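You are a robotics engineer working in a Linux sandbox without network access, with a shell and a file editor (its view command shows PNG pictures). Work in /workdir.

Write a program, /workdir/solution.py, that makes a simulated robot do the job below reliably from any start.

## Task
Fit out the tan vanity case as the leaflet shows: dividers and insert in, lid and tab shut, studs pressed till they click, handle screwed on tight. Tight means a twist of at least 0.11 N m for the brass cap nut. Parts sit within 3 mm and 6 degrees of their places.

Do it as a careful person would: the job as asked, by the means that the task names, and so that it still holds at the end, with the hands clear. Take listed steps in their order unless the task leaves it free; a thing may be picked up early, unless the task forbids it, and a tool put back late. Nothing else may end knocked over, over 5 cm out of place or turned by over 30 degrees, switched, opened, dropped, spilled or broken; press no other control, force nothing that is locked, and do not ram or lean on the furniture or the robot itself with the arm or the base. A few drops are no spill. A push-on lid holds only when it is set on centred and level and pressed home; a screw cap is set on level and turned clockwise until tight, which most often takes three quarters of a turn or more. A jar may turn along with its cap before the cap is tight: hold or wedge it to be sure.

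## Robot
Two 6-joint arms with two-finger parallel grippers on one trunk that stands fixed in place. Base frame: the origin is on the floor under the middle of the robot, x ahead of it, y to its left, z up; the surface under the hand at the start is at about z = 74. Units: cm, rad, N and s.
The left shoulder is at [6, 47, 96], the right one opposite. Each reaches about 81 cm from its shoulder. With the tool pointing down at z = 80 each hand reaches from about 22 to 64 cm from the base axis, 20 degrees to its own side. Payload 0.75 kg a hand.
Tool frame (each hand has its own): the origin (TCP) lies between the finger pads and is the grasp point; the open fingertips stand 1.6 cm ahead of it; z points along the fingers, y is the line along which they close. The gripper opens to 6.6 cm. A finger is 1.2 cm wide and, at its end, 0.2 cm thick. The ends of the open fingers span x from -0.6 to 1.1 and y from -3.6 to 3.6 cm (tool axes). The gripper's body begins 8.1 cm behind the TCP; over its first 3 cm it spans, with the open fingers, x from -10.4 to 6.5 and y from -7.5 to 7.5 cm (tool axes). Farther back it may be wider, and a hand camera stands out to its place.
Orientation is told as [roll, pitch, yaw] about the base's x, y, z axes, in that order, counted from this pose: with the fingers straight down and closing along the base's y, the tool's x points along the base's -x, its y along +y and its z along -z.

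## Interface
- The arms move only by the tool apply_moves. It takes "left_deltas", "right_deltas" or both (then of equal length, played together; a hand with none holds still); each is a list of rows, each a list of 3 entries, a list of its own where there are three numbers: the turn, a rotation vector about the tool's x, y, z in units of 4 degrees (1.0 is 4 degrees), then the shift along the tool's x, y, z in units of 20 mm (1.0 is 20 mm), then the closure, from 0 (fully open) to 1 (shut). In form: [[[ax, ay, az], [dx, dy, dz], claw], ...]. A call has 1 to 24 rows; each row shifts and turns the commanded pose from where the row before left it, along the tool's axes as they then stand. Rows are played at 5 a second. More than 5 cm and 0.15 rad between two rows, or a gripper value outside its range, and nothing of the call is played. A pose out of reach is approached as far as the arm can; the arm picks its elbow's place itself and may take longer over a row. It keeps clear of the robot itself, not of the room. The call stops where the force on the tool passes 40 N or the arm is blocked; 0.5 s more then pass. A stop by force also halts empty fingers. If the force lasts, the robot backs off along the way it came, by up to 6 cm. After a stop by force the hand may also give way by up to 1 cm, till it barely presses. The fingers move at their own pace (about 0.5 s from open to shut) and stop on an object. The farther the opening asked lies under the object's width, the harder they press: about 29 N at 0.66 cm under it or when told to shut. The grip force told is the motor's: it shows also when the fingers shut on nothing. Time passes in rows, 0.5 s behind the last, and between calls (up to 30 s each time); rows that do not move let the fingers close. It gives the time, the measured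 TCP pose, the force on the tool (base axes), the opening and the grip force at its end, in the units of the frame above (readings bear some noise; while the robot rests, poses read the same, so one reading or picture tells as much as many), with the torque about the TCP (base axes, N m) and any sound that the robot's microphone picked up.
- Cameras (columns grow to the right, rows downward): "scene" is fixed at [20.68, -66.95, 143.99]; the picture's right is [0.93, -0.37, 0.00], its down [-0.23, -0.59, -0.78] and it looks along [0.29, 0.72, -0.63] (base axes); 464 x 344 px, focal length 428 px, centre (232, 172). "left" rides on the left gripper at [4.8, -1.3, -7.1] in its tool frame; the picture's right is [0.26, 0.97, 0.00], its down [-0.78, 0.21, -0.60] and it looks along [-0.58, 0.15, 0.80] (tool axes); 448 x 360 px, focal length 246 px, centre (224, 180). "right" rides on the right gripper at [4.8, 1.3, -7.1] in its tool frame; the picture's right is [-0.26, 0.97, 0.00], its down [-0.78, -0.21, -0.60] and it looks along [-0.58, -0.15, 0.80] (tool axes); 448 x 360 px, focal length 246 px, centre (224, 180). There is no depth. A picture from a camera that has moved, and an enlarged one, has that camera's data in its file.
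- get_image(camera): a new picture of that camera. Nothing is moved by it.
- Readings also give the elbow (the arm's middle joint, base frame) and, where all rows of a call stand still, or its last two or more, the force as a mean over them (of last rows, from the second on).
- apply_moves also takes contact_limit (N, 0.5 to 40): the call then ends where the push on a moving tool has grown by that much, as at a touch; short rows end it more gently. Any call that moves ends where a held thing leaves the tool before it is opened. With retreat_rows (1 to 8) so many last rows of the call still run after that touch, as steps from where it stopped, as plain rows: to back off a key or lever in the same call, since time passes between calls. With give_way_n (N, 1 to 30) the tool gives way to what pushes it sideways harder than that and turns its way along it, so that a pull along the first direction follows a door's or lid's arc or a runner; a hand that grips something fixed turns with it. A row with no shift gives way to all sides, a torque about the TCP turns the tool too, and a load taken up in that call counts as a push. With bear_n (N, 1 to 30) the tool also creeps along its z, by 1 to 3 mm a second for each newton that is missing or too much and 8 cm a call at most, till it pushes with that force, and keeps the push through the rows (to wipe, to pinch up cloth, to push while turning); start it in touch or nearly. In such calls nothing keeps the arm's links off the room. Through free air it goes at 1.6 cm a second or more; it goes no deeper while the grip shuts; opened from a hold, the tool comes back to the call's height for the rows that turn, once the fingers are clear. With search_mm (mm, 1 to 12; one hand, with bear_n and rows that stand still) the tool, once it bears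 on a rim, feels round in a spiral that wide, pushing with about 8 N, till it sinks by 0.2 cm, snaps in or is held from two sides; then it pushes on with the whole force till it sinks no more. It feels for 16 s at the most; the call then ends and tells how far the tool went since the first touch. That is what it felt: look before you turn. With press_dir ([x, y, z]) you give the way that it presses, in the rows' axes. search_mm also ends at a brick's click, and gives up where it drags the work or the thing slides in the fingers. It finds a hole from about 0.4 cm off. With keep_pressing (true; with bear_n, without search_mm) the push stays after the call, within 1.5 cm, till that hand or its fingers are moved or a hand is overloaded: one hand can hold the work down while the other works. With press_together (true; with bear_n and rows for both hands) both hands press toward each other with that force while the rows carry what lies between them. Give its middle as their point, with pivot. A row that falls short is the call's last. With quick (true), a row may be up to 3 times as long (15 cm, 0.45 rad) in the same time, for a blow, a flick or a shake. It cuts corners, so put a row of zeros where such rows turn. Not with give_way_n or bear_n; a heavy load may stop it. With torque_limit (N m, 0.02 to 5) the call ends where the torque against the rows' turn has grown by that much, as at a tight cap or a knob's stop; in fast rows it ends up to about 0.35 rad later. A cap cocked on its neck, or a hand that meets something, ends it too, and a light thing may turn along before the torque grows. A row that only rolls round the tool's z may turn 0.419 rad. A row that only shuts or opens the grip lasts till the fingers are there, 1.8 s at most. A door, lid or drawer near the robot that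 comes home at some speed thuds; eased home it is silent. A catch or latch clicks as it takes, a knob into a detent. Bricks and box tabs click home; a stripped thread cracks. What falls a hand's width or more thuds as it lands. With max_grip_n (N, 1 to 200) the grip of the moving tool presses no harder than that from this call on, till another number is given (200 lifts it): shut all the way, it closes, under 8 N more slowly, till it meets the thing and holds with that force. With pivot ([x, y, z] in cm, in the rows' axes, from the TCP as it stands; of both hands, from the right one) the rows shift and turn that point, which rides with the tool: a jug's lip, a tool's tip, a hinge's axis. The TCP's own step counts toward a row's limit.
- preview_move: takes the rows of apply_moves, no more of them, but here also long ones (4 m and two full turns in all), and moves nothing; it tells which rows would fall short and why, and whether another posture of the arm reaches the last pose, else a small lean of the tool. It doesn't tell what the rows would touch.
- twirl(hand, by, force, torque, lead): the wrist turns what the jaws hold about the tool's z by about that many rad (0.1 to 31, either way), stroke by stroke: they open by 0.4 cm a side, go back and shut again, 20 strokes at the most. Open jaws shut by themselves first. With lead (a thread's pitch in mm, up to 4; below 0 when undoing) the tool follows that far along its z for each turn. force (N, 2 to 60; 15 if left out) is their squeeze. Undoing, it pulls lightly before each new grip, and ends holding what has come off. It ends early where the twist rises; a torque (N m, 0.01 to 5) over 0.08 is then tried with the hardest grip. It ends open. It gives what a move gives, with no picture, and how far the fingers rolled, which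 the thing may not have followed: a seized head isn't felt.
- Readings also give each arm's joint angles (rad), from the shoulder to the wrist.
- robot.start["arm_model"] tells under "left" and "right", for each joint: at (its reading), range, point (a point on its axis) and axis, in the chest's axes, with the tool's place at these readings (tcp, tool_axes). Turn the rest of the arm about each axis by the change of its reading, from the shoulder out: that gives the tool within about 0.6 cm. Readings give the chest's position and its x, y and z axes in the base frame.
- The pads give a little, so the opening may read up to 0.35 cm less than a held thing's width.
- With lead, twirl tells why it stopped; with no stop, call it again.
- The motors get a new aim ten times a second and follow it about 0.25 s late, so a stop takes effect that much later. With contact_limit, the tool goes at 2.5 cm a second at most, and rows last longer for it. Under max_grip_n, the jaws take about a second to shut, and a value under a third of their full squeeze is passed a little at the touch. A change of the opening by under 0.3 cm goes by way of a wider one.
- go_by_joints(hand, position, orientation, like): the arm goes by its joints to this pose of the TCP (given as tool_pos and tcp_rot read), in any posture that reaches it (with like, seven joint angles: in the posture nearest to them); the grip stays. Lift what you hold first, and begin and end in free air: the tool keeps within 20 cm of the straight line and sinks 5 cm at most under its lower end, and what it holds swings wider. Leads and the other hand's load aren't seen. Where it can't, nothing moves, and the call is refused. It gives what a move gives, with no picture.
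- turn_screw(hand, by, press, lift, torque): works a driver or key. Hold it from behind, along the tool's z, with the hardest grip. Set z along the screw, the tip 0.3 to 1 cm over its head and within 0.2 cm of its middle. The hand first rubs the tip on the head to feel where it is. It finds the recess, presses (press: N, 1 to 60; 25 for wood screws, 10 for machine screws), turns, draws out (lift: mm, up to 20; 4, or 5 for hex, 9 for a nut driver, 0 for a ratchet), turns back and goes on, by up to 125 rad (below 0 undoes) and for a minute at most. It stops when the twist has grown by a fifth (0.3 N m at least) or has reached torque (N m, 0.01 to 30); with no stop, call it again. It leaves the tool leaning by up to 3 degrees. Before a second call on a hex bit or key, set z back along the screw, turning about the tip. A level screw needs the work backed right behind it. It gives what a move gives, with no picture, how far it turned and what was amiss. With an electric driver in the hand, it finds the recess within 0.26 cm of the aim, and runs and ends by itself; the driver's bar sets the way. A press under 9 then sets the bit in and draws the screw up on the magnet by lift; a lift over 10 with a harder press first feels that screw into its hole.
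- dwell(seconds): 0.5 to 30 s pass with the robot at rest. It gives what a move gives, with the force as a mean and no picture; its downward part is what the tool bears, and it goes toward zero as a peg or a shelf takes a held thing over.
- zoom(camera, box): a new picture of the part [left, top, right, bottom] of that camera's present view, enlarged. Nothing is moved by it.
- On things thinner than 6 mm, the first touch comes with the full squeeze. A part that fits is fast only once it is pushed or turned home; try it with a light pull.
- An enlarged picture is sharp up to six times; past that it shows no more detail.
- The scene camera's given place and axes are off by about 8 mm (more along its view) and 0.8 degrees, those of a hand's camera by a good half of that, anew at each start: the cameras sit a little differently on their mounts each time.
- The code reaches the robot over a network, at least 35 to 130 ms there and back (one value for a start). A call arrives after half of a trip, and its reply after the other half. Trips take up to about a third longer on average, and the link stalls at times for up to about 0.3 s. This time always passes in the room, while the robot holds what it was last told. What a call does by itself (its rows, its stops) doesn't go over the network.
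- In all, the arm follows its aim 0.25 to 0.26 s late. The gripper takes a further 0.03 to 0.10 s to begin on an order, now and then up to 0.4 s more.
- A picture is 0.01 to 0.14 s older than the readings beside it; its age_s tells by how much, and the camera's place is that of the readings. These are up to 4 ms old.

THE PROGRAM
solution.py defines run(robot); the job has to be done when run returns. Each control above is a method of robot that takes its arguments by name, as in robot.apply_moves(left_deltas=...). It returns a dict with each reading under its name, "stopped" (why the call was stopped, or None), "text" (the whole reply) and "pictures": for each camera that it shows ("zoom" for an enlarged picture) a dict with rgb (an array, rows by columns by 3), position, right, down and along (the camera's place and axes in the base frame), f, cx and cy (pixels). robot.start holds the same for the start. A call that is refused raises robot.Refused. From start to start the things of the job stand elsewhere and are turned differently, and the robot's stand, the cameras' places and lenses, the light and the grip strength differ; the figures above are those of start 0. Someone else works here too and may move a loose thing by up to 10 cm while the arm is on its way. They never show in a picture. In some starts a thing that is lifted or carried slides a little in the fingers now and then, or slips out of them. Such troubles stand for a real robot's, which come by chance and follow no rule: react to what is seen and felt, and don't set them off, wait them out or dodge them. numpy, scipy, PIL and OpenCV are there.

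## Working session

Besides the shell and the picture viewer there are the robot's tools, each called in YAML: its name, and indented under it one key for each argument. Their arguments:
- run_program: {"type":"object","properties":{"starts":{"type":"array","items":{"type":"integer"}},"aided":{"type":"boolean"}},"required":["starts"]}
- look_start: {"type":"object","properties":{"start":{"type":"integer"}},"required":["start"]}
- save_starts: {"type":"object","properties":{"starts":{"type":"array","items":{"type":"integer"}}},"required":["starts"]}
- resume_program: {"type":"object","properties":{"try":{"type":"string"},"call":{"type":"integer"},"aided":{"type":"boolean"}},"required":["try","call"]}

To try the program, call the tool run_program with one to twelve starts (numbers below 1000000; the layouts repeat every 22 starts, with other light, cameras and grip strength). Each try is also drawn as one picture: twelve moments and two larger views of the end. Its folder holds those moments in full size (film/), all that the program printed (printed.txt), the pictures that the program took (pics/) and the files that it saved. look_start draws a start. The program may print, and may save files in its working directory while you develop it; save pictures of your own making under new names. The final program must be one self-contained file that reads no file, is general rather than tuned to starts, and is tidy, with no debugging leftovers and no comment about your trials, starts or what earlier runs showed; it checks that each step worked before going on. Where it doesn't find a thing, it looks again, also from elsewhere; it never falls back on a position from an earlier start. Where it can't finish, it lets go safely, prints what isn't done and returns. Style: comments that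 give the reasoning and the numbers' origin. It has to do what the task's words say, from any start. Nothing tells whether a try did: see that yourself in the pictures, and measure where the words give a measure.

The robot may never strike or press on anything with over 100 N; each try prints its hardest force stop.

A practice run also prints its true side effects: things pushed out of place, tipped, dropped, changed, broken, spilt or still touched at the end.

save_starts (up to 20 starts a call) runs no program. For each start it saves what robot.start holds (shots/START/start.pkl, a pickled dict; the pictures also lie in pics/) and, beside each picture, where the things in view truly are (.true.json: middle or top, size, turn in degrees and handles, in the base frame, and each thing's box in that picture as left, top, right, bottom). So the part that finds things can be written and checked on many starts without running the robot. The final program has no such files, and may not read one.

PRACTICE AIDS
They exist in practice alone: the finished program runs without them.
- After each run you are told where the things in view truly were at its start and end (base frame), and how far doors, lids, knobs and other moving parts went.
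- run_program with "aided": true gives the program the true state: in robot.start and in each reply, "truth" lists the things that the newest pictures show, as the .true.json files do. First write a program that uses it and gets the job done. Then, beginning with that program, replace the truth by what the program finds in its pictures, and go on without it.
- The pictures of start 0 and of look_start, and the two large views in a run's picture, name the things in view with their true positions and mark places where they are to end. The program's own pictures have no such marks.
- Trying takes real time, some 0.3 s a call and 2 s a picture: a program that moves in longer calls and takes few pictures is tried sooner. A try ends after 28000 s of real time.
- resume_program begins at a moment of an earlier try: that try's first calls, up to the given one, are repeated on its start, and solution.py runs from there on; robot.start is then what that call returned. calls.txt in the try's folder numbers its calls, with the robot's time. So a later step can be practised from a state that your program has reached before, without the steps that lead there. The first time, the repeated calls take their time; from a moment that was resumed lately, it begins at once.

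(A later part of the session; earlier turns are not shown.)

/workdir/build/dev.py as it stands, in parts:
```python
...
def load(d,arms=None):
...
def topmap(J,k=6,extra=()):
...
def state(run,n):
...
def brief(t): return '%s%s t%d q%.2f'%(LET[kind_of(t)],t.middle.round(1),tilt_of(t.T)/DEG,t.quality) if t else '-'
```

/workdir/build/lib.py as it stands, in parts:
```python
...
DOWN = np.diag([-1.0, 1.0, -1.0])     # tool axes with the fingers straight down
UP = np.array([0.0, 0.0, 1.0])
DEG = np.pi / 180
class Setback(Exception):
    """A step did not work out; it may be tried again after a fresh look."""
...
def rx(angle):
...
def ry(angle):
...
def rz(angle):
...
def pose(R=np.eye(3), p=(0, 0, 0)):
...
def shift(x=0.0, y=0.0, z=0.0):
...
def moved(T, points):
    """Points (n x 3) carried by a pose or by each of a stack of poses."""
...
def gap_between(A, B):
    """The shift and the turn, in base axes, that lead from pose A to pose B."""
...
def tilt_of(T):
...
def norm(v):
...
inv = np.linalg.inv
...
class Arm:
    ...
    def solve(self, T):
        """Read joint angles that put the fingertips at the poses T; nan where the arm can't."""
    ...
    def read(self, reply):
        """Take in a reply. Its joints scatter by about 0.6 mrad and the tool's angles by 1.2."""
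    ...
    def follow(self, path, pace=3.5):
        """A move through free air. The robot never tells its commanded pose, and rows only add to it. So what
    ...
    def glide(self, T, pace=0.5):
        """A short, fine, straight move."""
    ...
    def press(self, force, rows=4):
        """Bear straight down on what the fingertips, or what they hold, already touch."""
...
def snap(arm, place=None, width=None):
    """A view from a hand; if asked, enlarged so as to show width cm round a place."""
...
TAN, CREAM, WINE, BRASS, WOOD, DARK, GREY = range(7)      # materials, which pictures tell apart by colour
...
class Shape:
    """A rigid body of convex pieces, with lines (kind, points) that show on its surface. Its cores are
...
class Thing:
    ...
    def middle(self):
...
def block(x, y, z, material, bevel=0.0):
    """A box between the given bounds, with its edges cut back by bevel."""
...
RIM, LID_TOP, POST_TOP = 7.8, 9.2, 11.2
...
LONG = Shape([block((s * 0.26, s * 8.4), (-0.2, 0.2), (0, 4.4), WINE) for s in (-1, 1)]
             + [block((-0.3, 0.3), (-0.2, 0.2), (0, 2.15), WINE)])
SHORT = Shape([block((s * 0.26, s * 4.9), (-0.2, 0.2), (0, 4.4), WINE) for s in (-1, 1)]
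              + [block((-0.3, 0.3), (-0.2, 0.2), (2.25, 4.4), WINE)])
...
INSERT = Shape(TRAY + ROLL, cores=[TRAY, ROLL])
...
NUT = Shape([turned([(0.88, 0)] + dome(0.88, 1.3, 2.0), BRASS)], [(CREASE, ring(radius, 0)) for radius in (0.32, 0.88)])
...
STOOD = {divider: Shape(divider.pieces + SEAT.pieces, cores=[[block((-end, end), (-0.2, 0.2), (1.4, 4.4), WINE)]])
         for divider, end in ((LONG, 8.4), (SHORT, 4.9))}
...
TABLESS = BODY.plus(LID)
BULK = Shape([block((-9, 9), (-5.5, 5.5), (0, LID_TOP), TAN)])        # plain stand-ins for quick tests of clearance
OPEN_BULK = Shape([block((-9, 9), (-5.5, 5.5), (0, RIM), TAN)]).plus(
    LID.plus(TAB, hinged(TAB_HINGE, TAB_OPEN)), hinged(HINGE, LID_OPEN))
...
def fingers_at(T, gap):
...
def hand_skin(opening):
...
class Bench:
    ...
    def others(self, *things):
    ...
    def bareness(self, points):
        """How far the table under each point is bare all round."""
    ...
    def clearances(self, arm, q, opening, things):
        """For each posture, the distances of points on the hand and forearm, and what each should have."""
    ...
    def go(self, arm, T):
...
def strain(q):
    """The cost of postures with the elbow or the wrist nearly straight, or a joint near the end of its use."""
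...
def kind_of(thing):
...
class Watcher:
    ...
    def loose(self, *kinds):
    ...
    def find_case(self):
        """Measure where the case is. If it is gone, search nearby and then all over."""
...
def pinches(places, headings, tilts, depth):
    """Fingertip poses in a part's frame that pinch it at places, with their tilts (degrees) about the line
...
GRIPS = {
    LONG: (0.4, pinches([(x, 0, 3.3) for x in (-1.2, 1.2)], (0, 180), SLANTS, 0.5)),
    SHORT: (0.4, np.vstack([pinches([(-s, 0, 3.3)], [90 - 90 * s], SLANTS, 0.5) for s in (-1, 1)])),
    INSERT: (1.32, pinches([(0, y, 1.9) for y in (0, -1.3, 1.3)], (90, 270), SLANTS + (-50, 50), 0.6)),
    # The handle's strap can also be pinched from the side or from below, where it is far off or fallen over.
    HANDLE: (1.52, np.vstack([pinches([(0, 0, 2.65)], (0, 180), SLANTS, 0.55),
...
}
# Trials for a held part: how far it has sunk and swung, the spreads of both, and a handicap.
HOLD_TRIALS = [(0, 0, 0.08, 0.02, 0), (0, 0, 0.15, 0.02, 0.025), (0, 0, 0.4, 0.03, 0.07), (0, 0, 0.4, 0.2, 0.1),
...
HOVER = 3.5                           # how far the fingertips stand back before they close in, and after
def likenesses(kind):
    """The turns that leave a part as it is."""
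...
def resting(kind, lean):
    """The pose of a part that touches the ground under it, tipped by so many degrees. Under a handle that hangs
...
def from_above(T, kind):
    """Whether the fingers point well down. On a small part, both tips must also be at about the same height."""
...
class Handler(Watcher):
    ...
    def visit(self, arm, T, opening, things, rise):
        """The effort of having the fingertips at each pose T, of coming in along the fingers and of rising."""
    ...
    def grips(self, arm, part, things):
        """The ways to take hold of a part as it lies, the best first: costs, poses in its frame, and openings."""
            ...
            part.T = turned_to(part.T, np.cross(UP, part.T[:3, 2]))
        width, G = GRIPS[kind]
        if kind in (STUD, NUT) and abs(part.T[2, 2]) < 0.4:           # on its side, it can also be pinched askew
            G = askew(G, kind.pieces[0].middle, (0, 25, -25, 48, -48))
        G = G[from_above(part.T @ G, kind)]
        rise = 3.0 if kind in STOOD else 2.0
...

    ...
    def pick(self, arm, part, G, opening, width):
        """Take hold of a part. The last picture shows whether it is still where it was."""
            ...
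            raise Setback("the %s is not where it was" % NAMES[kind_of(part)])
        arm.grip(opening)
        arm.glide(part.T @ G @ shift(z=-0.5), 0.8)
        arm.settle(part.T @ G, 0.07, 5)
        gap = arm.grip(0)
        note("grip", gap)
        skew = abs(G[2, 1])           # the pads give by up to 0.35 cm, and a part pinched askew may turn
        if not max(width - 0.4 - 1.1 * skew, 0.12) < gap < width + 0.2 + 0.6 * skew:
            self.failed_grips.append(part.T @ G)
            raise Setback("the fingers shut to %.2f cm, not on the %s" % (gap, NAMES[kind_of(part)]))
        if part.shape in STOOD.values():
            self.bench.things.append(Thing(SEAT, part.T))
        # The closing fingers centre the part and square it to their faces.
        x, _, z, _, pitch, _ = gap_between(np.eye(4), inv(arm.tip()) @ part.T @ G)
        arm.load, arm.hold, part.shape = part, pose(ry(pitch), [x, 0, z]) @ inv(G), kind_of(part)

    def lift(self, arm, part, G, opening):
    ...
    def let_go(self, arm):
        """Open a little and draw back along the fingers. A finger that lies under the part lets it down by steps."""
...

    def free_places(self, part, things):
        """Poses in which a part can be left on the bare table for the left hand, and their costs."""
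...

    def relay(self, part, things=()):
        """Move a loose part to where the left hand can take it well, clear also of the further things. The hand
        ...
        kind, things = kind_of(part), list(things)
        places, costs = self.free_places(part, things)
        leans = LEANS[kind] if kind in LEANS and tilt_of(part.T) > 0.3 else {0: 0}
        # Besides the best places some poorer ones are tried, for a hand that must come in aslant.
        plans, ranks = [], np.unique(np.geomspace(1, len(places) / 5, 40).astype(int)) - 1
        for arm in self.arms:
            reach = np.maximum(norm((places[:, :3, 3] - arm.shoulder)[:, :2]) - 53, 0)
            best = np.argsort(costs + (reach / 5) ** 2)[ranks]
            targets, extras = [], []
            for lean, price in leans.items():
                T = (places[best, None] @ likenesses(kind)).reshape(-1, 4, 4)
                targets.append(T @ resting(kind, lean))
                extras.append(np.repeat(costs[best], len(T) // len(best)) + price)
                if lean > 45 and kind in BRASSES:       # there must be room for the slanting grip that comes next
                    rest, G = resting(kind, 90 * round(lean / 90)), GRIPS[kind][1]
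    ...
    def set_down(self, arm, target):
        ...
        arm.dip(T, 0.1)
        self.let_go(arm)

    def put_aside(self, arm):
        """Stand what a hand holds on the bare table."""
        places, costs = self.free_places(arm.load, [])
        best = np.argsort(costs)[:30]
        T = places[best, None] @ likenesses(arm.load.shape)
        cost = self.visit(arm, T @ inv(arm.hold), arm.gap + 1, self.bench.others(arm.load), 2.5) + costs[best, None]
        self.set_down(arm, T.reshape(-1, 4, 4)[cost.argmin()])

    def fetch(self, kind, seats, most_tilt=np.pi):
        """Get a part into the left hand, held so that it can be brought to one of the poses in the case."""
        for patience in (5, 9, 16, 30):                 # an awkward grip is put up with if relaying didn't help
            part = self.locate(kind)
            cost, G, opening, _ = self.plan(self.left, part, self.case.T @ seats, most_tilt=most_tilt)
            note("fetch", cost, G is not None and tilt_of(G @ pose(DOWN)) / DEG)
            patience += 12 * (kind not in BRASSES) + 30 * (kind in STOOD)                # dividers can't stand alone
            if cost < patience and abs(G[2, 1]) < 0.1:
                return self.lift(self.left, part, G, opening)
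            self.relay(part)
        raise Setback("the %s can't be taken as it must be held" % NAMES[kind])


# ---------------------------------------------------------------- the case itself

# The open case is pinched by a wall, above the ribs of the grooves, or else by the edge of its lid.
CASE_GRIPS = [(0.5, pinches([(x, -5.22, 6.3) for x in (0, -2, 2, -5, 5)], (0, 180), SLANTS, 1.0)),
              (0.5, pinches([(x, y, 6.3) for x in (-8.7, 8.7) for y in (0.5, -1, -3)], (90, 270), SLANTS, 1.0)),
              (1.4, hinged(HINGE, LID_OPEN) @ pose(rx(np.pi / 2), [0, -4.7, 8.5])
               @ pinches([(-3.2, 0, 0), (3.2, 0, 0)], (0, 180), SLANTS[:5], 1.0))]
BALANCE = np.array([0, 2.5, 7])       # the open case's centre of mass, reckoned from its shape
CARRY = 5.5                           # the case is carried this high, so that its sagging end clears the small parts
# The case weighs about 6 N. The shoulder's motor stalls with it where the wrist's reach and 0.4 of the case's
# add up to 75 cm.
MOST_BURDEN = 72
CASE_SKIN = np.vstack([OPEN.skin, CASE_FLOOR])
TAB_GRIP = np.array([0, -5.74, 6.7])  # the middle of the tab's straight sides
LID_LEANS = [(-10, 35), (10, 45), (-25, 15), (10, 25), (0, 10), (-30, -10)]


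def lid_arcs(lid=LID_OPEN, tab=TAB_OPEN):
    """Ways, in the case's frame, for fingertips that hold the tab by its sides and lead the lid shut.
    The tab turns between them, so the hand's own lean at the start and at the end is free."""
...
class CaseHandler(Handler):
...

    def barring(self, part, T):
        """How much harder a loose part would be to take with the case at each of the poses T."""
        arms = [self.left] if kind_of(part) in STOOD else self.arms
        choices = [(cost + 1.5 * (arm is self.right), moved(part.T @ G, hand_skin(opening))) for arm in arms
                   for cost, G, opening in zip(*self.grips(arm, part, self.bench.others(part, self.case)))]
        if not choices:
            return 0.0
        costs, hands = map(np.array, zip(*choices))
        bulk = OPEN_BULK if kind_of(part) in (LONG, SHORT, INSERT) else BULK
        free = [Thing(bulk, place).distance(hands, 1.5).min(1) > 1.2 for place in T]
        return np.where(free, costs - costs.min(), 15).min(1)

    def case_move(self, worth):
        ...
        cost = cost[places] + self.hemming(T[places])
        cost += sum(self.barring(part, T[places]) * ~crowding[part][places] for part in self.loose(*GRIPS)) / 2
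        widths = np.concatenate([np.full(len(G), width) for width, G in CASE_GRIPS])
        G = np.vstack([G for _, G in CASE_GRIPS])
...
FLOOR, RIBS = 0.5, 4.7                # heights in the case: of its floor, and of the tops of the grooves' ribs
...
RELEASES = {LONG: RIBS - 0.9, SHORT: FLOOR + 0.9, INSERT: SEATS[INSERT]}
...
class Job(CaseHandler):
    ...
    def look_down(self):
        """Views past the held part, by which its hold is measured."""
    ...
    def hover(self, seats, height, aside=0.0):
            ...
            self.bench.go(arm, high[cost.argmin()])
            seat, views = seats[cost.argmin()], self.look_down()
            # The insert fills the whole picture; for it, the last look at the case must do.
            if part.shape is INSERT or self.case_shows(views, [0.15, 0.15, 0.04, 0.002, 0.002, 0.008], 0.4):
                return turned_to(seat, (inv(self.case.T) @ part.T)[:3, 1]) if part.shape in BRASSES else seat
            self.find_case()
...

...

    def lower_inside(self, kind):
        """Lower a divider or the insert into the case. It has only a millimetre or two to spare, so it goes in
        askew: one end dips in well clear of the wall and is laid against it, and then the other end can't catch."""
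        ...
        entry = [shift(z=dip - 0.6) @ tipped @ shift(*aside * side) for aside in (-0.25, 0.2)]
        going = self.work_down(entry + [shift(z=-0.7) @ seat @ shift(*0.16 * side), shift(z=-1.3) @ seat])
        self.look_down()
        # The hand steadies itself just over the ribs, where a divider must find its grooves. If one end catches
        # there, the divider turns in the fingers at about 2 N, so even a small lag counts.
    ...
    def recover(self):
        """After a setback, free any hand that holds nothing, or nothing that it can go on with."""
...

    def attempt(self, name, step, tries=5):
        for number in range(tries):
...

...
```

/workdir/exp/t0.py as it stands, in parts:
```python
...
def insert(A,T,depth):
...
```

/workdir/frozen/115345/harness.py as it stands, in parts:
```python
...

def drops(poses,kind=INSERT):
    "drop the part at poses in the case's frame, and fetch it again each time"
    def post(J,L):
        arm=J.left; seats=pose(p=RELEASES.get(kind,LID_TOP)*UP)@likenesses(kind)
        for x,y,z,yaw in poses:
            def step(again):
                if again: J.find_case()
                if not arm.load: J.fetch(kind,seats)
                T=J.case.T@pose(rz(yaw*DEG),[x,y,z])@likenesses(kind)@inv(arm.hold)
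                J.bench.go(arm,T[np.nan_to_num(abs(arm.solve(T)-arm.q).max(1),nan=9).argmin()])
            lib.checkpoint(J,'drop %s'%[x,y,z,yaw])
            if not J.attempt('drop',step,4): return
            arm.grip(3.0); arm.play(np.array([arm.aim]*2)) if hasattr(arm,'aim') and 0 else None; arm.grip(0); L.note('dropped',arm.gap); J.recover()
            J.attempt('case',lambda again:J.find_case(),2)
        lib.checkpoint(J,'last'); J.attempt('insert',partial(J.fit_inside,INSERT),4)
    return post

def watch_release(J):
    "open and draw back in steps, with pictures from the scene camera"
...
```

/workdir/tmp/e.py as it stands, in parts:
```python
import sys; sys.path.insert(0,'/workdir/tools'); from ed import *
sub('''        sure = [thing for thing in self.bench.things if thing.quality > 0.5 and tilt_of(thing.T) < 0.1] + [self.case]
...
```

```bash
cd /workdir/build; sed -n 100,130p dev.py; python - <<'E'
from dev import *
J=state('047_start80',754)
J=J[0] if isinstance(J,tuple) else J
for t in J.bench.things:
    try: print(brief(t))
    except Exception: print('seat',t.middle)
p=[t for t in J.loose(NUT) if t.middle[0]>55][0]
G=GRIPS[NUT][1]; G=G[from_above(p.T@G,NUT)]
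for arm in J.arms:
    T=p.T@G; s=strain(arm.solve(T)); k=np.isfinite(s)
    print(arm.name,k.sum(),norm((p.middle-arm.shoulder)[:2]))
    for g,t in zip(G[k],T[k]):
        q=arm.solve(t); d,w=J.bench.clearances(arm,q[None],2.46,J.bench.others(p)); r=((d+.3)/(w+.3))[0]; i=r.argmin()
        print(round(tilt_of(g@pose(DOWN))/DEG),t[:3,2].round(2),q.round(2),strain(q).round(1),r.min().round(2),i,(moved(t,hand_skin(2.46))[i].round(1) if i<len(r)-10 else 'fore'), J.visit(arm,t[None],2.46,J.bench.others(p),2.0))
topmap(J)
E
```

```text
        out[i]=(A.unchain(A.command),A.q.copy(),r)
    return A,out
def topmap(J,k=6,extra=()):
    b=J.bench; im=np.full(b.heights.shape+(3,),200,np.uint8); im[b.bare>0]=255; im[b.heights>0]=(150,200,230); im[b.heights>2]=np.clip(200-b.heights[b.heights>2,None]*8,0,255)
    im=cv2.resize(im,None,fx=k,fy=k,interpolation=cv2.INTER_NEAREST); C={TAN:(40,100,180),CREAM:(150,220,220),WINE:(40,20,130),BRASS:(0,170,200),WOOD:(60,120,140),DARK:(0,0,0)}
    px=lambda P:np.int32((P[...,[1,0]]-ROOM[0,[1,0]]+.5)*k)
    for t in list(b.things)+list(extra):
        for p in t.shape.pieces: cv2.polylines(im,[cv2.convexHull(px(moved(t.T,p.corners)))],True,C[p.material],1)
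        if t.shape in BRASSES: cv2.putText(im,LET[t.shape],tuple((px(t.middle)+6).tolist()),0,.4,(255,0,0))
    for y in range(-50,61,10): cv2.putText(im,str(y),tuple(px(np.array([18,y-1])).tolist()),0,.35,(0,0,0))
    for x in range(20,75,10): cv2.putText(im,str(x),tuple(px(np.array([x+.7,-58])).tolist()),0,.35,(0,0,0))
    return im
def state(run,n):
    "the job at the last checkpoint before call n"
    return undump([f for f in sorted(glob.glob('/workdir/runs/%s/ck_*.pkl'%run)) if int(f[-8:-4])<=max(n,80)][-1])[0]
_logs={}
def views_of(run,a,b,J):
    "views of the calls a..b, through J's calibration"
    d='/workdir/runs/'+run
    if run not in _logs: _logs.clear(); _logs[run]=pickle.load(open(d+'/log.pkl','rb'))
    log=_logs[run]; fs=sorted((f for f in glob.glob(d+'/pics/*.png') if int(os.path.basename(f).split('_')[0])>0),key=lambda f:int(os.path.basename(f).split('_')[0]))
    idx=[i for i,(n,k,r) in enumerate(log) if i and r['pictures']]; V=[]
    for i,f in zip(idx,fs[len(fs)-len(idx):]):
        if a<=i<=b:
            n,k,r=log[i]; A=J.arms[k['camera']=='right']; A.read(next(x[2] for x in log[i::-1] if 'left_tool_pos' in x[2]))
            v=View(A,dict(list(r['pictures'].values())[0],rgb=cv2.imread(f)[...,::-1].copy())); v.n=i; v.truth=r.get('truth'); V.append(v)
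    return V
def notes(run,word):
    return [(int(l.split()[0][1:]),l) for l in open('/workdir/runs/%s/out.txt'%run) if l[0]=='#' and l.split()[2]==word]
def brief(t): return '%s%s t%d q%.2f'%(LET[kind_of(t)],t.middle.round(1),tilt_of(t.T)/DEG,t.quality) if t else '-'
Ca[44.7 18.3 79.7] t0 q0.60
In[44.7 18.1 80.3] t0 q0.42
Ha[44.7 18.1 85.4] t0 q0.67
Lo[44.7 18.1 76.8] t0 q0.52
Sh[44.7 18.1 76.8] t0 q0.52
C[38.7 18.6 83.6] t0 q0.71
C[50.7 17.6 83.6] t0 q0.68
seat [44.17 33.45 75.  ]
seat [43.7  29.05 75.02]
S[52.5 21.6 83.5] t0 q0.62
S[51.8 13.4 83.5] t0 q0.61
S[37.6 22.8 83.5] t0 q0.60
S[36.9 14.6 83.5] t0 q0.62
N[50.7 17.6 85.4] t0 q0.41
N[ 52.3 -35.3  74.8] t86 q0.36
N[ 51.9 -28.5  74.5] t85 q0.33
C[ 40.8 -19.9  75.6] t37 q0.30
C[ 35.9 -19.8  74.7] t23 q0.39
C[ 39.4 -56.8  75.2] t34 q0.30
N[58.5  3.  75. ] t1 q0.86
left 11 68.5510302762099
40 [ 0.31 -0.54 -0.78] [0.6  1.08 0.96 0.62 0.49 2.29] 0.0 0.1 80 [48.9 19.1 79.2] [inf]
45 [ 0.35 -0.6  -0.72] [0.59 1.06 1.05 0.87 0.39 2.03] 0.2 0.05 108 [50.3 16.7 74.3] [inf]
55 [ 0.4  -0.7  -0.59] [0.57 1.06 1.17 1.6  0.34 1.31] 3.4 -1.69 61 [52.9 17.7 71.4] [inf]
30 [ 0.42 -0.24 -0.88] [ 0.71  1.15  0.75 -0.1   0.71 -2.86] 1.5 0.15 137 [45.8 13.5 83.2] [inf]
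40 [ 0.55 -0.31 -0.78] [ 0.73  1.05  1.02 -0.3   0.38 -2.66] 0.3 -0.02 137 [44.7 14.1 80.2] [inf]
45 [ 0.6  -0.34 -0.72] [ 0.73  1.03  1.12 -0.56  0.25 -2.4 ] 1.0 0.05 61 [45.9 13.2 74.3] [inf]
40 [ 0.31 -0.54 -0.78] [ 0.6   1.1   0.92  0.59  0.52 -0.82] 0.0 0.17 142 [51.1 12.8 79.9] [inf]
45 [ 0.35 -0.6  -0.72] [ 0.59  1.07  1.02  0.83  0.41 -1.06] 0.1 0.28 72 [49.2 12.1 82.8] [inf]
55 [ 0.4  -0.7  -0.59] [ 0.57  1.06  1.15  1.55  0.34 -1.78] 2.6 -0.05 150 fore [inf]
40 [ 0.55 -0.31 -0.78] [ 0.72  1.06  0.98 -0.28  0.41  0.46] 0.1 0.77 104 [50.1 11.5 78.9] [inf]
45 [ 0.6  -0.34 -0.72] [ 0.73  1.04  1.09 -0.51  0.27  0.69] 0.9 0.39 66 [48.7 12.6 83.5] [inf]
right 0 72.49908196248265
```

```bash
cd /workdir/build; sed -n '/^def guesses/,/^def find/p' ../src/55_find.py; python - <<'E'
from dev import *
J=state('047_start88',217)
L,R=J.arms
for kind,end in ((SHORT,4.9),(LONG,8.4)):
  for X,Y,Z in ((26,0,103),(30,0,103),(34,0,104)):
    for slope in (25,35,45):
        # plate x points toward the right hand (-y, up); plate face normal (part y) up
        T=pose(rz(-np.pi/2)@ry(-slope*DEG),[X,Y,Z])   # frame: x along plate to right, z toward left hand
        out=[]
        for h in (0,180):
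            for sl in (0,-30,30):
                q=L.solve(T@pinches([(-1.2,0,0)],[h],[sl],0.2)[0]); out.append('L%d/%d %s %.1f'%(h,sl,q.round(1),strain(q)) if sl==0 else '%.1f'%strain(q))
        for roll in (0,90,180,270):
            q=R.solve(T@pose(ry(-np.pi/2)@rz(roll*DEG),[end-1.5,0,0])); out.append('R%d %s %.1f'%(roll,q.round(1),strain(q)) if roll==0 else '%.1f'%q[5])
        print(end,X,slope,*out)
E
```

```text
def guesses(shape, votes, tilt, tried):
    """Up to three distinct poses, with scores, at which a shape's cores are well voted for and the space round them
    is not, away from the things already tried. It lies tipped by tilt about its length; if that is None, any way but
    upside down. The search is by evolution: the better of many random poses are kept and varied by ever smaller steps."""
    chance, cell = np.random.default_rng(0), votes[0].cell
    solids = [core.layer(-0.3, 0, 60) for core in shape.cores]
    halos = [core.layer(1.2 * cell, 2 * cell + 0.05 * core.radius, 60) for core in shape.cores]

    def score(T):
        return np.mean([poll.at(moved(T, solid)).mean(-1) - 0.7 * poll.at(moved(T, halo)).mean(-1)
                        for poll, solid, halo in zip(votes, solids, halos)], 0)

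    number, places = int(500 * shape.radius), votes[-1].places.reshape(-1, 3)
    odds = votes[-1].share.ravel().astype(float) ** 6 + 1e-12
    for thing in tried:
        odds[thing.distance(places, 1.5) < 1.5] = 0
    seeds = chance.choice(places, number, p=odds / odds.sum())
    heading, spin = rz(chance.uniform(0, 7, (2, number)))
    R = heading @ (rx(np.arccos(chance.random(number))) @ spin if tilt is None else rx(tilt))
    T = pose(R, seeds) @ pose(p=-chance.choice(solids[-1], number))
    freedom = np.r_[1, 1, 1, np.array([tilt is None, tilt is None, 1]) * 1.5 / shape.radius] * cell
    scores = score(T)
    for keep, step in zip(np.geomspace(number / 10, 12, 14).astype(int), np.geomspace(2, 0.15, 14)):
        T = T[np.argsort(-scores)[:keep], None]
        change = chance.normal(size=(keep, 12, 6)) * np.linspace(0, step, 12)[:, None] * freedom
        middle = pose(p=moved(T, [shape.cores[-1].middle])[..., 0, :])
        T = middle @ twist(change) @ inv(middle) @ T
        scores = score(T)
        T, scores = T[np.arange(keep), scores.argmax(1)], scores.max(1)
    found, core = [], shape.cores[0]
    for k in np.argsort(-scores):
        if all(core.distance(moved(inv(other) @ T[k], core.corners)).max() > 1.5 * cell for _, other in found):
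            found.append((scores[k], T[k]))
    return found[:3]


def best_views(views, place, known, count=10):
    """The views that show a place largest, with nothing in front of it."""
    def shows(view):
        sight = place - view.camera[:3, 3]
        return (view.holds(view.project(place), 10) and view.local(place)[2] > 3
                and cast(view.camera[:3, 3], unit(sight[None]), known + fingers_in(view))[0][0] > norm(sight) - 1)

    return sorted(filter(shows, views), key=lambda view: view.local(place)[2] / view.f)[:count]


def find(shapes, views, known, box, tilts=(0,)):
4.9 26 25 L0/0 [ 1.1  0.2  1.4  0.2  1.1 -0.5] 0.0 0.0 1.0 L180/0 [1.1 0.2 1.5 0.2 1.1 2.6] 0.0 0.9 0.0 R0 [ 0.9 -0.   2.1  1.4  0.6  1.4] 0.4 3.0 -1.7 -0.2
4.9 26 35 L0/0 [ 1.   0.1  1.6  0.4  0.9 -0.7] 0.0 1.9 0.0 L180/0 [1.  0.1 1.6 0.4 0.9 2.4] 0.0 0.2 2.4 R0 [ 0.9 -0.   1.9  0.9  0.7  1.9] 0.0 -2.8 -1.2 0.3
4.9 26 45 L0/0 [ 1.   0.1  1.8  0.6  0.7 -0.9] 0.0 inf 0.0 L180/0 [1.  0.1 1.8 0.7 0.7 2.2] 0.0 0.1 inf R0 [1.  0.  1.8 0.5 0.8 2.2] 0.0 -2.5 -0.9 0.7
4.9 30 25 L0/0 [ 1.   0.3  1.3  0.3  1.2 -0.6] 0.0 0.0 inf L180/0 [1.  0.3 1.4 0.3 1.2 2.5] 0.0 inf 0.0 R0 [0.8 0.  2.  1.3 0.7 1.4] 0.2 3.0 -1.7 -0.1
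4.9 30 35 L0/0 [ 1.   0.2  1.5  0.4  1.  -0.8] 0.0 1.1 0.2 L180/0 [0.9 0.2 1.5 0.4 0.9 2.4] 0.0 0.1 1.4 R0 [0.9 0.  1.8 0.9 0.7 1.8] 0.0 -2.9 -1.3 0.3
4.9 30 45 L0/0 [ 0.9  0.1  1.7  0.7  0.8 -1. ] 0.0 inf 0.0 L180/0 [0.9 0.1 1.7 0.7 0.8 2.1] 0.0 0.0 inf R0 [0.9 0.1 1.7 0.6 0.9 2.2] 0.0 -2.5 -1.0 0.6
4.9 34 25 L0/0 [ 0.9  0.4  1.2  0.3  1.3 -0.7] 0.0 0.0 inf L180/0 [0.9 0.4 1.2 0.3 1.3 2.5] 0.0 inf 0.0 R0 [0.7 0.1 1.8 1.3 0.8 1.5] 0.0 nan -1.6 -0.1
4.9 34 35 L0/0 [ 0.9  0.3  1.4  0.4  1.1 -0.8] 0.0 0.4 2.1 L180/0 [0.9 0.3 1.4 0.5 1.  2.3] 0.0 1.3 0.5 R0 [0.8 0.1 1.7 0.9 0.8 1.8] 0.0 -2.9 -1.3 0.3
4.9 34 45 L0/0 [ 0.8  0.2  1.5  0.7  0.9 -1. ] 0.0 inf 0.0 L180/0 [0.8 0.2 1.6 0.7 0.9 2.1] 0.0 0.0 inf R0 [0.8 0.2 1.5 0.6 1.  2.1] 0.0 -2.6 -1.0 0.6
8.4 26 25 L0/0 [ 1.1  0.2  1.4  0.2  1.1 -0.5] 0.0 0.0 1.0 L180/0 [1.1 0.2 1.5 0.2 1.1 2.6] 0.0 0.9 0.0 R0 [ 0.8 -0.1  2.1  1.3  0.7  1.4] 0.1 nan -1.7 -0.1
8.4 26 35 L0/0 [ 1.   0.1  1.6  0.4  0.9 -0.7] 0.0 1.9 0.0 L180/0 [1.  0.1 1.6 0.4 0.9 2.4] 0.0 0.2 2.4 R0 [ 0.9 -0.1  2.   0.9  0.7  1.9] 0.0 -2.8 -1.2 0.3
8.4 26 45 L0/0 [ 1.   0.1  1.8  0.6  0.7 -0.9] 0.0 inf 0.0 L180/0 [1.  0.1 1.8 0.7 0.7 2.2] 0.0 0.1 inf R0 [ 0.9 -0.1  1.8  0.5  0.9  2.2] 0.0 -2.4 -0.9 0.7
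8.4 30 25 L0/0 [ 1.   0.3  1.3  0.3  1.2 -0.6] 0.0 0.0 inf L180/0 [1.  0.3 1.4 0.3 1.2 2.5] 0.0 inf 0.0 R0 [ 0.7 -0.   2.   1.3  0.8  1.4] 0.0 nan -1.7 -0.1
8.4 30 35 L0/0 [ 1.   0.2  1.5  0.4  1.  -0.8] 0.0 1.1 0.2 L180/0 [0.9 0.2 1.5 0.4 0.9 2.4] 0.0 0.1 1.4 R0 [ 0.8 -0.   1.9  0.9  0.8  1.8] 0.0 -2.9 -1.3 0.3
8.4 30 45 L0/0 [ 0.9  0.1  1.7  0.7  0.8 -1. ] 0.0 inf 0.0 L180/0 [0.9 0.1 1.7 0.7 0.8 2.1] 0.0 0.0 inf R0 [0.9 0.  1.7 0.6 0.9 2.2] 0.0 -2.5 -1.0 0.6
8.4 34 25 L0/0 [ 0.9  0.4  1.2  0.3  1.3 -0.7] 0.0 0.0 inf L180/0 [0.9 0.4 1.2 0.3 1.3 2.5] 0.0 inf 0.0 R0 [0.7 0.  1.9 1.2 0.9 1.5] 0.0 nan -1.6 -0.1
8.4 34 35 L0/0 [ 0.9  0.3  1.4  0.4  1.1 -0.8] 0.0 0.4 2.1 L180/0 [0.9 0.3 1.4 0.5 1.  2.3] 0.0 1.3 0.5 R0 [0.7 0.  1.7 0.9 0.9 1.8] 0.0 -2.9 -1.3 0.3
8.4 34 45 L0/0 [ 0.8  0.2  1.5  0.7  0.9 -1. ] 0.0 inf 0.0 L180/0 [0.8 0.2 1.6 0.7 0.9 2.1] 0.0 0.0 inf R0 [0.8 0.1 1.5 0.6 1.  2.1] 0.0 -2.6 -1.0 0.6
```

```bash
cd /workdir; cp -r src tmp/src_047; python - <<'E'
import sys; sys.path.insert(0,'/workdir/tools')
from ed import *
sub('''# Trials for a held part: how far''','''# A divider that lies flat can only be pinched by its long edges. FACES are frames at its middle, with x toward either
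# end and z out of either face. In them the left hand leaves the +x end free, and leans away from it if at all. The
# right hand takes that end, with the frame at MEETING: between the arms, and over all that stands on the table.
FACES = pose(rz(np.array([0, 0, 180, 180]) * DEG) @ rx(np.array([90, -90] * 2) * DEG), (0, 0, 2.2))
MEETING = pose(rz(-90 * DEG) @ ry(-32 * DEG), (28, 0, ALOFT + 2))
EDGE_GRIPS = {kind: np.vstack([pinches([(-x, 0, 0) for x in places], [90 + 90 * s], [0, 15 * s, 30 * s], 0.2)
                               for s in (-1, 1)]) for kind, places in ((LONG, (1.2, 3.5, 6.5)), (SHORT, (1.2, 3.5)))}
# Trials for a held part: how far''')
sub('''        width, G = GRIPS[kind]
''','''        width, G = GRIPS[kind]
        if kind in BRASSES and abs(part.T[2, 2]) > 0.98:              # each look brings other headings into play
            G = pose(rz(0.2 * max(part.troubles - 1, 0))) @ G
''')
sub('''        if part.shape in STOOD.values():
            self.bench.things.append(Thing(SEAT, part.T))
        # The closing fingers centre the part and square it to their faces.
        x, _, z, _, pitch, _ = gap_between(np.eye(4), inv(arm.tip()) @ part.T @ G)
        arm.load, arm.hold, part.shape = part, pose(ry(pitch), [x, 0, z]) @ inv(G), kind_of(part)
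''','''        if part.shape in STOOD.values():
            self.bench.things.append(Thing(SEAT, part.T))
        # The closing fingers centre the part and square it to their faces.
        x, _, z, _, pitch, _ = gap_between(np.eye(4), inv(arm.tip()) @ part.T @ G)
        arm.load, arm.hold, part.shape = part, pose(ry(pitch), [x, 0, z]) @ inv(G), kind_of(part)
''')
sub('''        arm.grip(opening)
        arm.glide(part.T @ G @ shift(z=-0.5), 0.8)
''','''        arm.grip(opening)
        self.seize(arm, part, G, width)

    def seize(self, arm, part, G, width):
        """Come in along the open fingers, and shut them on a part of that width."""
        arm.glide(part.T @ G @ shift(z=-0.5), 0.8)
''')
func('free_places','''    def room_for(self, part, T, things=()):
        """How much room the points on a part would have at each of the poses T, also for a hand above them."""
        skin, things = moved(T, kind_of(part).skin), self.bench.others(part) + list(things)
        gaps = [thing.distance(skin + up * UP, 6.0) + up / 6 for up in (0, 12) for thing in things]
        return np.min([self.bench.bareness(skin)] + gaps, 0).clip(max=6)

    def free_places(self, part, things=()):
        """For each arm, poses in which it might leave a part on the bare table for the left hand, and their costs.
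        Besides the best there are some poorer ones, for a hand that must come in aslant."""
        places = np.mgrid[20:60:2.0, -14:52:2.0, TABLE:TABLE + 1].reshape(3, -1).T
        T = pose(rz(np.arange(0, 1 if part.shape in BRASSES else 180, 30) * DEG), places[:, None]).reshape(-1, 4, 4)
        cost = 2 * strain(self.left.solve(pose(DOWN, T[:, :3, 3] + UP))) + 0.03 * norm(T[:, :3, 3] - part.middle)
        room = self.room_for(part, T, things).min(1)
        cost += np.where(room > 1, 0.15 * (6 - room) ** 2, np.inf)
        choices, ranks = {}, np.unique(np.geomspace(1, len(T) / 5, 40).astype(int)) - 1
        for arm in self.arms:
            reach = np.maximum(norm((T[:, :3, 3] - arm.shoulder)[:, :2]) - 53, 0)
            best = np.argsort(cost + (reach / 5) ** 2)[ranks]
            choices[arm] = T[best], cost[best]
        return choices
''')
sub('''        places, costs = self.free_places(part, things)
        leans = LEANS[kind] if kind in LEANS and tilt_of(part.T) > 0.3 else {0: 0}
        # Besides the best places some poorer ones are tried, for a hand that must come in aslant.
        plans, ranks = [], np.unique(np.geomspace(1, len(places) / 5, 40).astype(int)) - 1
        for arm in self.arms:
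            reach = np.maximum(norm((places[:, :3, 3] - arm.shoulder)[:, :2]) - 53, 0)
            best = np.argsort(costs + (reach / 5) ** 2)[ranks]
            targets, extras = [], []
            for lean, price in leans.items():
                T = (places[best, None] @ likenesses(kind)).reshape(-1, 4, 4)
                targets.append(T @ resting(kind, lean))
                extras.append(np.repeat(costs[best], len(T) // len(best)) + price)
''','''        plans, leans = [], LEANS[kind] if kind in LEANS and tilt_of(part.T) > 0.3 else {0: 0}
        for arm, (places, costs) in self.free_places(part, things).items():
            targets, extras = [], []
            for lean, price in leans.items():
                T = (places[:, None] @ likenesses(kind)).reshape(-1, 4, 4)
                targets.append(T @ resting(kind, lean))
                extras.append(np.repeat(costs, len(T) // len(places)) + price)
''')
func('put_aside','''    def put_aside(self, arm):
        """Leave what a hand holds on the bare table: upright if it can, or else as it hangs from plumb fingers."""
        part, R = arm.load, DOWN @ arm.hold[:3, :3]
        places, costs = self.free_places(part)[arm]
        hanging = pose(R, -np.r_[R[:2] @ part.shape.middle, (part.shape.corners @ R[2]).min()])
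        T = (places[:, None] @ likenesses(part.shape))[:, :, None] @ [np.eye(4), hanging]
        cost = self.visit(arm, T @ inv(arm.hold), arm.gap + 1, self.bench.others(part), 2.5)
        cost += costs[:, None, None] + [0, 25]
        if np.isinf(cost.min()):
            raise Setback("there is no place to put the %s down" % NAMES[part.shape])
        self.set_down(self.use(arm), T.reshape(-1, 4, 4)[cost.argmin()])

    def draw_clear(self, part):
        """Press on a fallen divider with shut fingertips, and slide it 4 cm to where it has more room."""
        arm, ways = self.use(self.left), pose(p=ring(4, 0, sides=16))
        room = self.room_for(part, np.linspace(np.eye(4), ways, 5) @ part.T)
        price = 0.5 * ((6 - room[-1]) ** 2).mean(1) + 30 * np.maximum(0.3 - room[1:].min((0, 2)), 0)
        upward = [0, np.sign(part.T[2, 1]) * 0.2, 2.2] if tilt_of(part.T) > 0.7 else [0, 0, 4.4]
        T = pinches(moved(part.T, np.add(upward, [(1, 0, 0), (-1, 0, 0)])), ALL_ROUND, SLANTS, -0.2)
        cost = sum(self.visit(arm, hand, 0, self.bench.others(part), 2.0) for hand in (T[:, None], ways @ T[:, None]))
        cost += price + tilt_of(T @ pose(DOWN))[:, None]
        if np.isinf(cost.min()):
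            raise Setback("the left hand can't get at the %s" % NAMES[part.shape])
        hand, way = np.unravel_index(cost.argmin(), cost.shape)
        note("draw", cost.min(), ways[way, :3, 3], tilt_of(T[hand] @ pose(DOWN)) / DEG)
        arm.opening = 0
        self.bench.go(arm, T[hand] @ shift(z=-HOVER))
        arm.glide(T[hand], 0.8)
        arm.glide(shift(z=-0.5) @ T[hand], 0.3)
        arm.press(4)
        arm.glide(ways[way] @ arm.tip())
        arm.glide(arm.tip() @ shift(z=-HOVER), 0.8)
        part.T = ways[way] @ part.T

    def raise_divider(self, part):
        """Get a fallen divider upright into the left hand, by way of the right. Tells whether there was room to."""
        left, right, kind = self.left, self.right, part.shape
        G = FACES[:, None] @ EDGE_GRIPS[kind]
        cost = self.visit(left, part.T @ G, 5.2, self.bench.others(part), 3.0) + 0.15 * abs(G[..., 0, 3])
        cost += np.where(from_above(part.T @ G, kind), (tilt_of(part.T @ G @ pose(DOWN)) / 0.4) ** 2, np.inf)
        if np.isinf(cost.min()):
            return False
        face, grip = np.unravel_index(cost.argmin(), cost.shape)
        note("raise", cost.min(), face, grip)
        self.lift(left, part, G[face, grip], 5.2, 4.4)
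        self.bench.go(left, MEETING @ inv(FACES[face]) @ inv(left.hold))
        part.T = left.tip() @ left.hold
        end = FACES[face] @ pose(ry(-np.pi / 2) @ rz(-np.pi / 2), [kind.corners[:, 0].max() - 1.8, 0, 0])
        right.opening = 3.0
        right.follow(right.solve(part.T @ end @ pose(p=np.outer([-10, -HOVER], UP))))
        self.seize(right, part, end, 0.4)
        self.let_go(left)
        # From where it waits, the left hand sees the divider's face, and so to which side its notch opens.
        G = pinches([(-1.1, 0, 3.3)], [0], [0], 0.5)[0]
        left.opening = WIDEST
        left.follow(left.solve(MEETING @ shift(z=4) @ G)[None])
        views, trials = [snap(left)], [Thing(kind, part.T), Thing(kind, part.T @ pose(rx(np.pi), 2 * kind.middle))]
        hiding = fingers_at(right.tip(), right.gap)
        scores = [fit(trial, views, hiding, [0.3, 0.1, 0.3, 0.01, 0.08, 0.01], 0.8) for trial in trials]
        note("face", np.array(scores), gap_between(part.T, trials[0].T) * [10, 10, 10, 57, 57, 57])
        if max(scores) < SEEN:
            raise Setback("the %s doesn't show in the right hand" % NAMES[kind])
        part.T = trials[np.argmax(scores)].T @ pose(rz(np.pi * (face > 1)))
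        right.hold = inv(right.tip()) @ part.T
        right.glide(MEETING @ shift(z=-2.2) @ inv(right.hold), 3.0)
        part.T = right.tip() @ right.hold
        left.grip(3.0)
        self.seize(left, part, G, 0.4)
        self.let_go(right)
        right.glide(right.tip() @ shift(z=-7), 2.0)
        self.use(left)
        return True
''')
func('lift','''    def lift(self, arm, part, G, opening, width=None):
        self.pick(arm, part, G, opening, width or GRIPS[kind_of(part)][0])
        arm.glide(shift(z=3.0 if part.shape in STOOD else 2.0) @ arm.tip())
''')
sub('''                return self.lift(self.left, part, G, opening)
            self.relay(part)
''','''                return self.lift(self.left, part, G, opening)
            if part.shape not in STOOD:
                self.relay(part)
            elif self.raise_divider(part):
                return
            else:
                self.draw_clear(part)
''')
sub('''                self.let_go(arm)

    def empty_hands''','''                self.let_go(arm)
        for arm in self.arms:         # the left hand can go on with a part, unless it has it by the wrong sides
            if arm.load and (arm is self.right or abs(arm.hold[1, 2]) > 0.2):
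                self.put_aside(arm)

    def empty_hands''')
E
grep -n "def ring" -A6 src/40_shapes.py; grep -n "class Thing" -A22 src/40_shapes.py; cat tools/fk
```

```text
130:def ring(radius, z, x=0.0, y=0.0, sides=24):
131-    angle = np.linspace(0, 2 * np.pi, sides + 1)
132-    return np.c_[x + radius * np.cos(angle), y + radius * np.sin(angle), np.full(sides + 1, z)]
133-
134-
135-def turned(profile, material, x=0.0, y=0.0, sides=24):
136-    """A solid of revolution through the (radius, z) points of a profile."""
72:class Thing:
73-    """A shape at a pose."""
74-    quality = 0.0                     # how well pictures last bore that out, from 0 to 1
75-    troubles = 0                      # how often it could not be taken
76-
77-    def __init__(self, shape, T):
78-        self.shape, self.T = shape, T
79-
80-    @property
81-    def middle(self):
82-        return moved(self.T, [self.shape.middle])[0]
83-
84-    def distance(self, points, far=3.0):
85-        """Distance from each point, but far at the most."""
86-        out, local = np.full(points.shape[:-1], far), moved(inv(self.T), points)
87-        near = (abs(local - self.shape.middle) < np.ptp(self.shape.corners, axis=0) / 2 + far).all(-1)
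88-        if near.any():
89-            out[near] = np.minimum(self.shape.distance(local[near]), far)
90-        return out
91-
92-
93-def cast(origin, rays, things):
94-    """Distance and material of what each ray meets first, and its number among the things."""
#!/bin/bash
cd /workdir; tools/mk; cd build; export OMP_NUM_THREADS=1 OPENBLAS_NUM_THREADS=1
a=; b=; for s in "$@"; do f=$(ls /workdir/runs/*_start$s/ck_00[78]?.pkl | sort -t/ -k4,4r -k5,5 | head -1); t="$a $f"; a=$b; b=$t; done
CK="$a" python - <../tools/fake.py & CK="$b" python - <../tools/fake.py; wait
```

```bash
cd /workdir; python - <<'E'
import sys; sys.path.insert(0,'/workdir/tools')
from ed import *
func('barring','''    def barring(self, part, T):
        """How much harder a loose part would be to take with the case at each of the poses T."""
        arms = [self.left] if kind_of(part) in STOOD else self.arms
        choices = [(cost + 1.5 * (arm is self.right), moved(part.T @ G @ [np.eye(4), shift(z=-HOVER)], hand_skin(gap)))
                   for arm in arms for cost, G, gap in zip(*self.grips(arm, part, self.bench.others(part, self.case)))]
        if not choices:
            return np.zeros(len(T))
        costs, hands = map(np.array, zip(*sorted(choices, key=lambda choice: choice[0])[:80]))
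        bulk = OPEN_BULK if kind_of(part) in (LONG, SHORT, INSERT) else BULK
        free = [Thing(bulk, place).distance(hands, 1.5).min((1, 2)) > 1.4 for place in T]
        return np.where(free, costs - costs.min(), 24).min(1)
''')
sub('''        cost += sum(self.barring(part, T[places]) * ~crowding[part][places] for part in self.loose(*GRIPS)) / 2
''','''        for part in self.loose(*GRIPS):                 # one that the case would bar is better moved beforehand
            bar = self.barring(part, T[places]) * ~crowding[part][places] / 2
            moving = price.get(part, np.inf) + bar[0]
            crowding[part][places] |= bar > moving
            cost += np.minimum(bar, moving)
''')
sub('''BULK = Shape([block((-9, 9), (-5.5, 5.5), (0, LID_TOP), TAN)])        # plain stand-ins for quick tests of clearance
''','''# Plain stand-ins for quick tests of clearance: the shut case with its handle, and the open one.
BULK = Shape([block((-9, 9), (-5.5, 5.5), (0, LID_TOP + 1), TAN), block((-7, 7), (-1, 1), (0, LID_TOP + 3.5), WINE)])
''')
sub('''    def lower_inside(self, kind):
''','''    def sunk_below(self, height):
        """Look whether all the held part's underside is lower than a height in the case."""
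        self.look_down()
        part = self.left.load
        underside = part.shape.corners[part.shape.corners[:, 2] < 0.01]
        return moved(inv(self.case.T) @ part.T, underside)[:, 2].max() < height

    def lower_inside(self, kind):
''')
sub('''seat @ shift(*0.16 * side), shift(z=-1.3) @ seat])
        self.look_down()
''','''seat @ shift(*0.16 * side), shift(z=-1.3) @ seat])
        going = self.sunk_below(RIM - 0.4) and going
''')
sub('''        self.look_down()
        underside = moved(inv(self.case.T) @ arm.load.T, kind.corners[kind.corners[:, 2] < 0.01])
        if underside[:, 2].max() > (RIM - 0.7 if kind is INSERT else RIBS - 0.5):
''','''        if not self.sunk_below(RIM - 0.7 if kind is INSERT else RIBS - 0.5):
''')
sub("def attempt(self, name, step, tries=5):","def attempt(self, name, step, tries=7):")
s=open('/workdir/build/harness.py').read()
a=s.index('def drops('); b=s.index('def watch_release')
s=s[:a]+'''def drops(poses,kind=INSERT):
    "drop the part at poses in the case's frame, and fetch it again each time"
    def post(J,L):
        arm=J.left; seats=pose(p=RELEASES.get(kind,LID_TOP)*UP)@pose(rz(np.pi/2*(kind is SHORT)))@likenesses(kind)
        for x,y,z,yaw,*roll in poses:
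            def step(again):
                if again: J.find_case()
                if not arm.load: J.fetch(kind,seats)
                T=J.case.T@pose(rz(yaw*DEG)@rx(sum(roll)*DEG),[x,y,z])@likenesses(kind)@inv(arm.hold)
                J.bench.go(arm,T[np.nan_to_num(abs(arm.solve(T)-arm.q).max(1),nan=9).argmin()]); J.look_down()
            lib.checkpoint(J,'drop %s'%[x,y,z,yaw])
            if not J.attempt('drop',step,4): return
            arm.grip(3.0); arm.grip(0); L.note('dropped',arm.gap); J.recover()
            J.attempt('case',lambda again:J.find_case(),2)
        lib.checkpoint(J,'last'); J.attempt('fit',partial(J.fit_inside,kind),4)
    return post

'''+s[b:]
open('/workdir/build/harness.py','w').write(s)
E
time tools/fk 80 88 2>&1 | tail -30; ls runs/047_start88/ck* runs/047_start84/ck_01*
```

```text
047_start80 stan l3 divi 2 divi 2 inse 0 lid tab stud 0 stud 1 stud 2 stud inf r2 0 coll 1 coll 4 hand 0 cap  0 cap  inf l4 0 | 1009 s, cpu 22
047_start88 stan l1 divi 2 divi 2 inse 0 lid tab stud 2 stud inf r1 0 stud inf r2 0 stud inf r1 0 coll 1 coll inf r1 1 hand 1 cap  inf r1 0 cap  inf r2 0 | 1153 s, cpu 24
runs/047_start84/ck_0101.pkl
runs/047_start84/ck_0134.pkl
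runs/047_start84/ck_0172.pkl
runs/047_start88/ck_0074.pkl
runs/047_start88/ck_0124.pkl
runs/047_start88/ck_0160.pkl
runs/047_start88/ck_0217.pkl
real	0m25.188s
user	0m45.509s
sys	0m1.724s
```

```bash
cd /workdir; tools/dev "tries=4,go_on=False,ck='047_start88/ck_0217.pkl',first=3,last=3"
```

```text
/workdir/frozen/124602
```

resume_program:
  try: "047_start88"
  call: 217
  aided: true

```text
start 88: the program ran to its end; ended at 623 s after 118 calls; force stops 0; side effects: none; picture: runs/048_start88/film.png
truly, at the start (base frame, cm): tan vanity case middle [52.2, 9.4, 77.9], turned 72.0 degrees; long divider middle [52.7, 27.8, 76.8], turned 9.0 degrees; short divider middle [53.4, 23.5, 76.8], turned 9.0 degrees; cream jewellery insert middle [35.5, 4.2, 75.3], turned 95.0 degrees; leather handle middle [32.0, 23.1, 75.5], turned -106.0 degrees; brass handle collar middle [52.2, -14.2, 75.3], turned 59.0 degrees; brass handle collar middle [29.8, -8.1, 74.3], turned 56.0 degrees; brass cap nut middle [53.4, -23.4, 74.9], turned 177.0 degrees; brass cap nut middle [35.8, -24.2, 75.0], turned 75.0 degrees; brass corner stud middle [53.7, -25.8, 74.8], turned -50.0 degrees; brass corner stud middle [46.2, -24.8, 74.8], turned -14.0 degrees; brass corner stud middle [62.2, -17.1, 74.8], turned 111.0 degrees; brass corner stud middle [28.5, -14.4, 74.8], turned -176.0 degrees; closing tab middle [43.4, 12.3, 94.7], turned to 85.0 degrees (shut 0.0, open 100.0); vanity case lid middle [45.1, 11.7, 87.1], turned to 102.0 degrees (shut 0.0, open 102.0); divider stand middle [53.1, 25.7, 75.0], turned -81.0 degrees
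truly, at the end (base frame, cm): tan vanity case middle [33.8, 25.5, 77.9], turned 96.0 degrees; long divider middle [33.9, 25.5, 76.7], turned -84.0 degrees; short divider middle [33.8, 25.4, 76.7], turned 6.0 degrees; cream jewellery insert middle [35.5, 4.2, 75.3], turned 95.0 degrees; leather handle middle [50.0, 37.9, 75.5], turned 0.0 degrees; brass handle collar middle [52.2, -14.2, 75.3], turned 59.0 degrees; brass handle collar middle [29.8, -8.1, 74.3], turned 56.0 degrees; brass cap nut middle [53.4, -23.4, 74.9], turned 177.0 degrees; brass cap nut middle [35.8, -24.2, 75.0], turned 75.0 degrees; brass corner stud middle [46.2, -24.8, 74.8], turned -14.0 degrees; closing tab middle [24.7, 24.6, 94.7], turned to 85.1 degrees (shut 0.0, open 100.0); vanity case lid middle [26.4, 24.7, 87.1], turned to 102.0 degrees (shut 0.0, open 102.0); brown oil bottle middle [35.8, 43.3, 77.3], turned -90.0 degrees; white cleaner bottle middle [35.8, 49.3, 77.7], turned -90.0 degrees; grey suede eraser middle [29.8, 46.3, 75.5], turned -94.0 degrees; white paint trough middle [33.7, -39.5, 75.5], turned -90.0 degrees
truly, parts that move: closing tab turns from 0 (shut) to 100 (open) degrees: 85 at the start, 85 to 85.1 on the way, 85.1 at the end; vanity case lid turns from 0 (shut) to 102 (open) degrees: 102 at the start, 101.1 to 102 on the way, 102 at the end
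```

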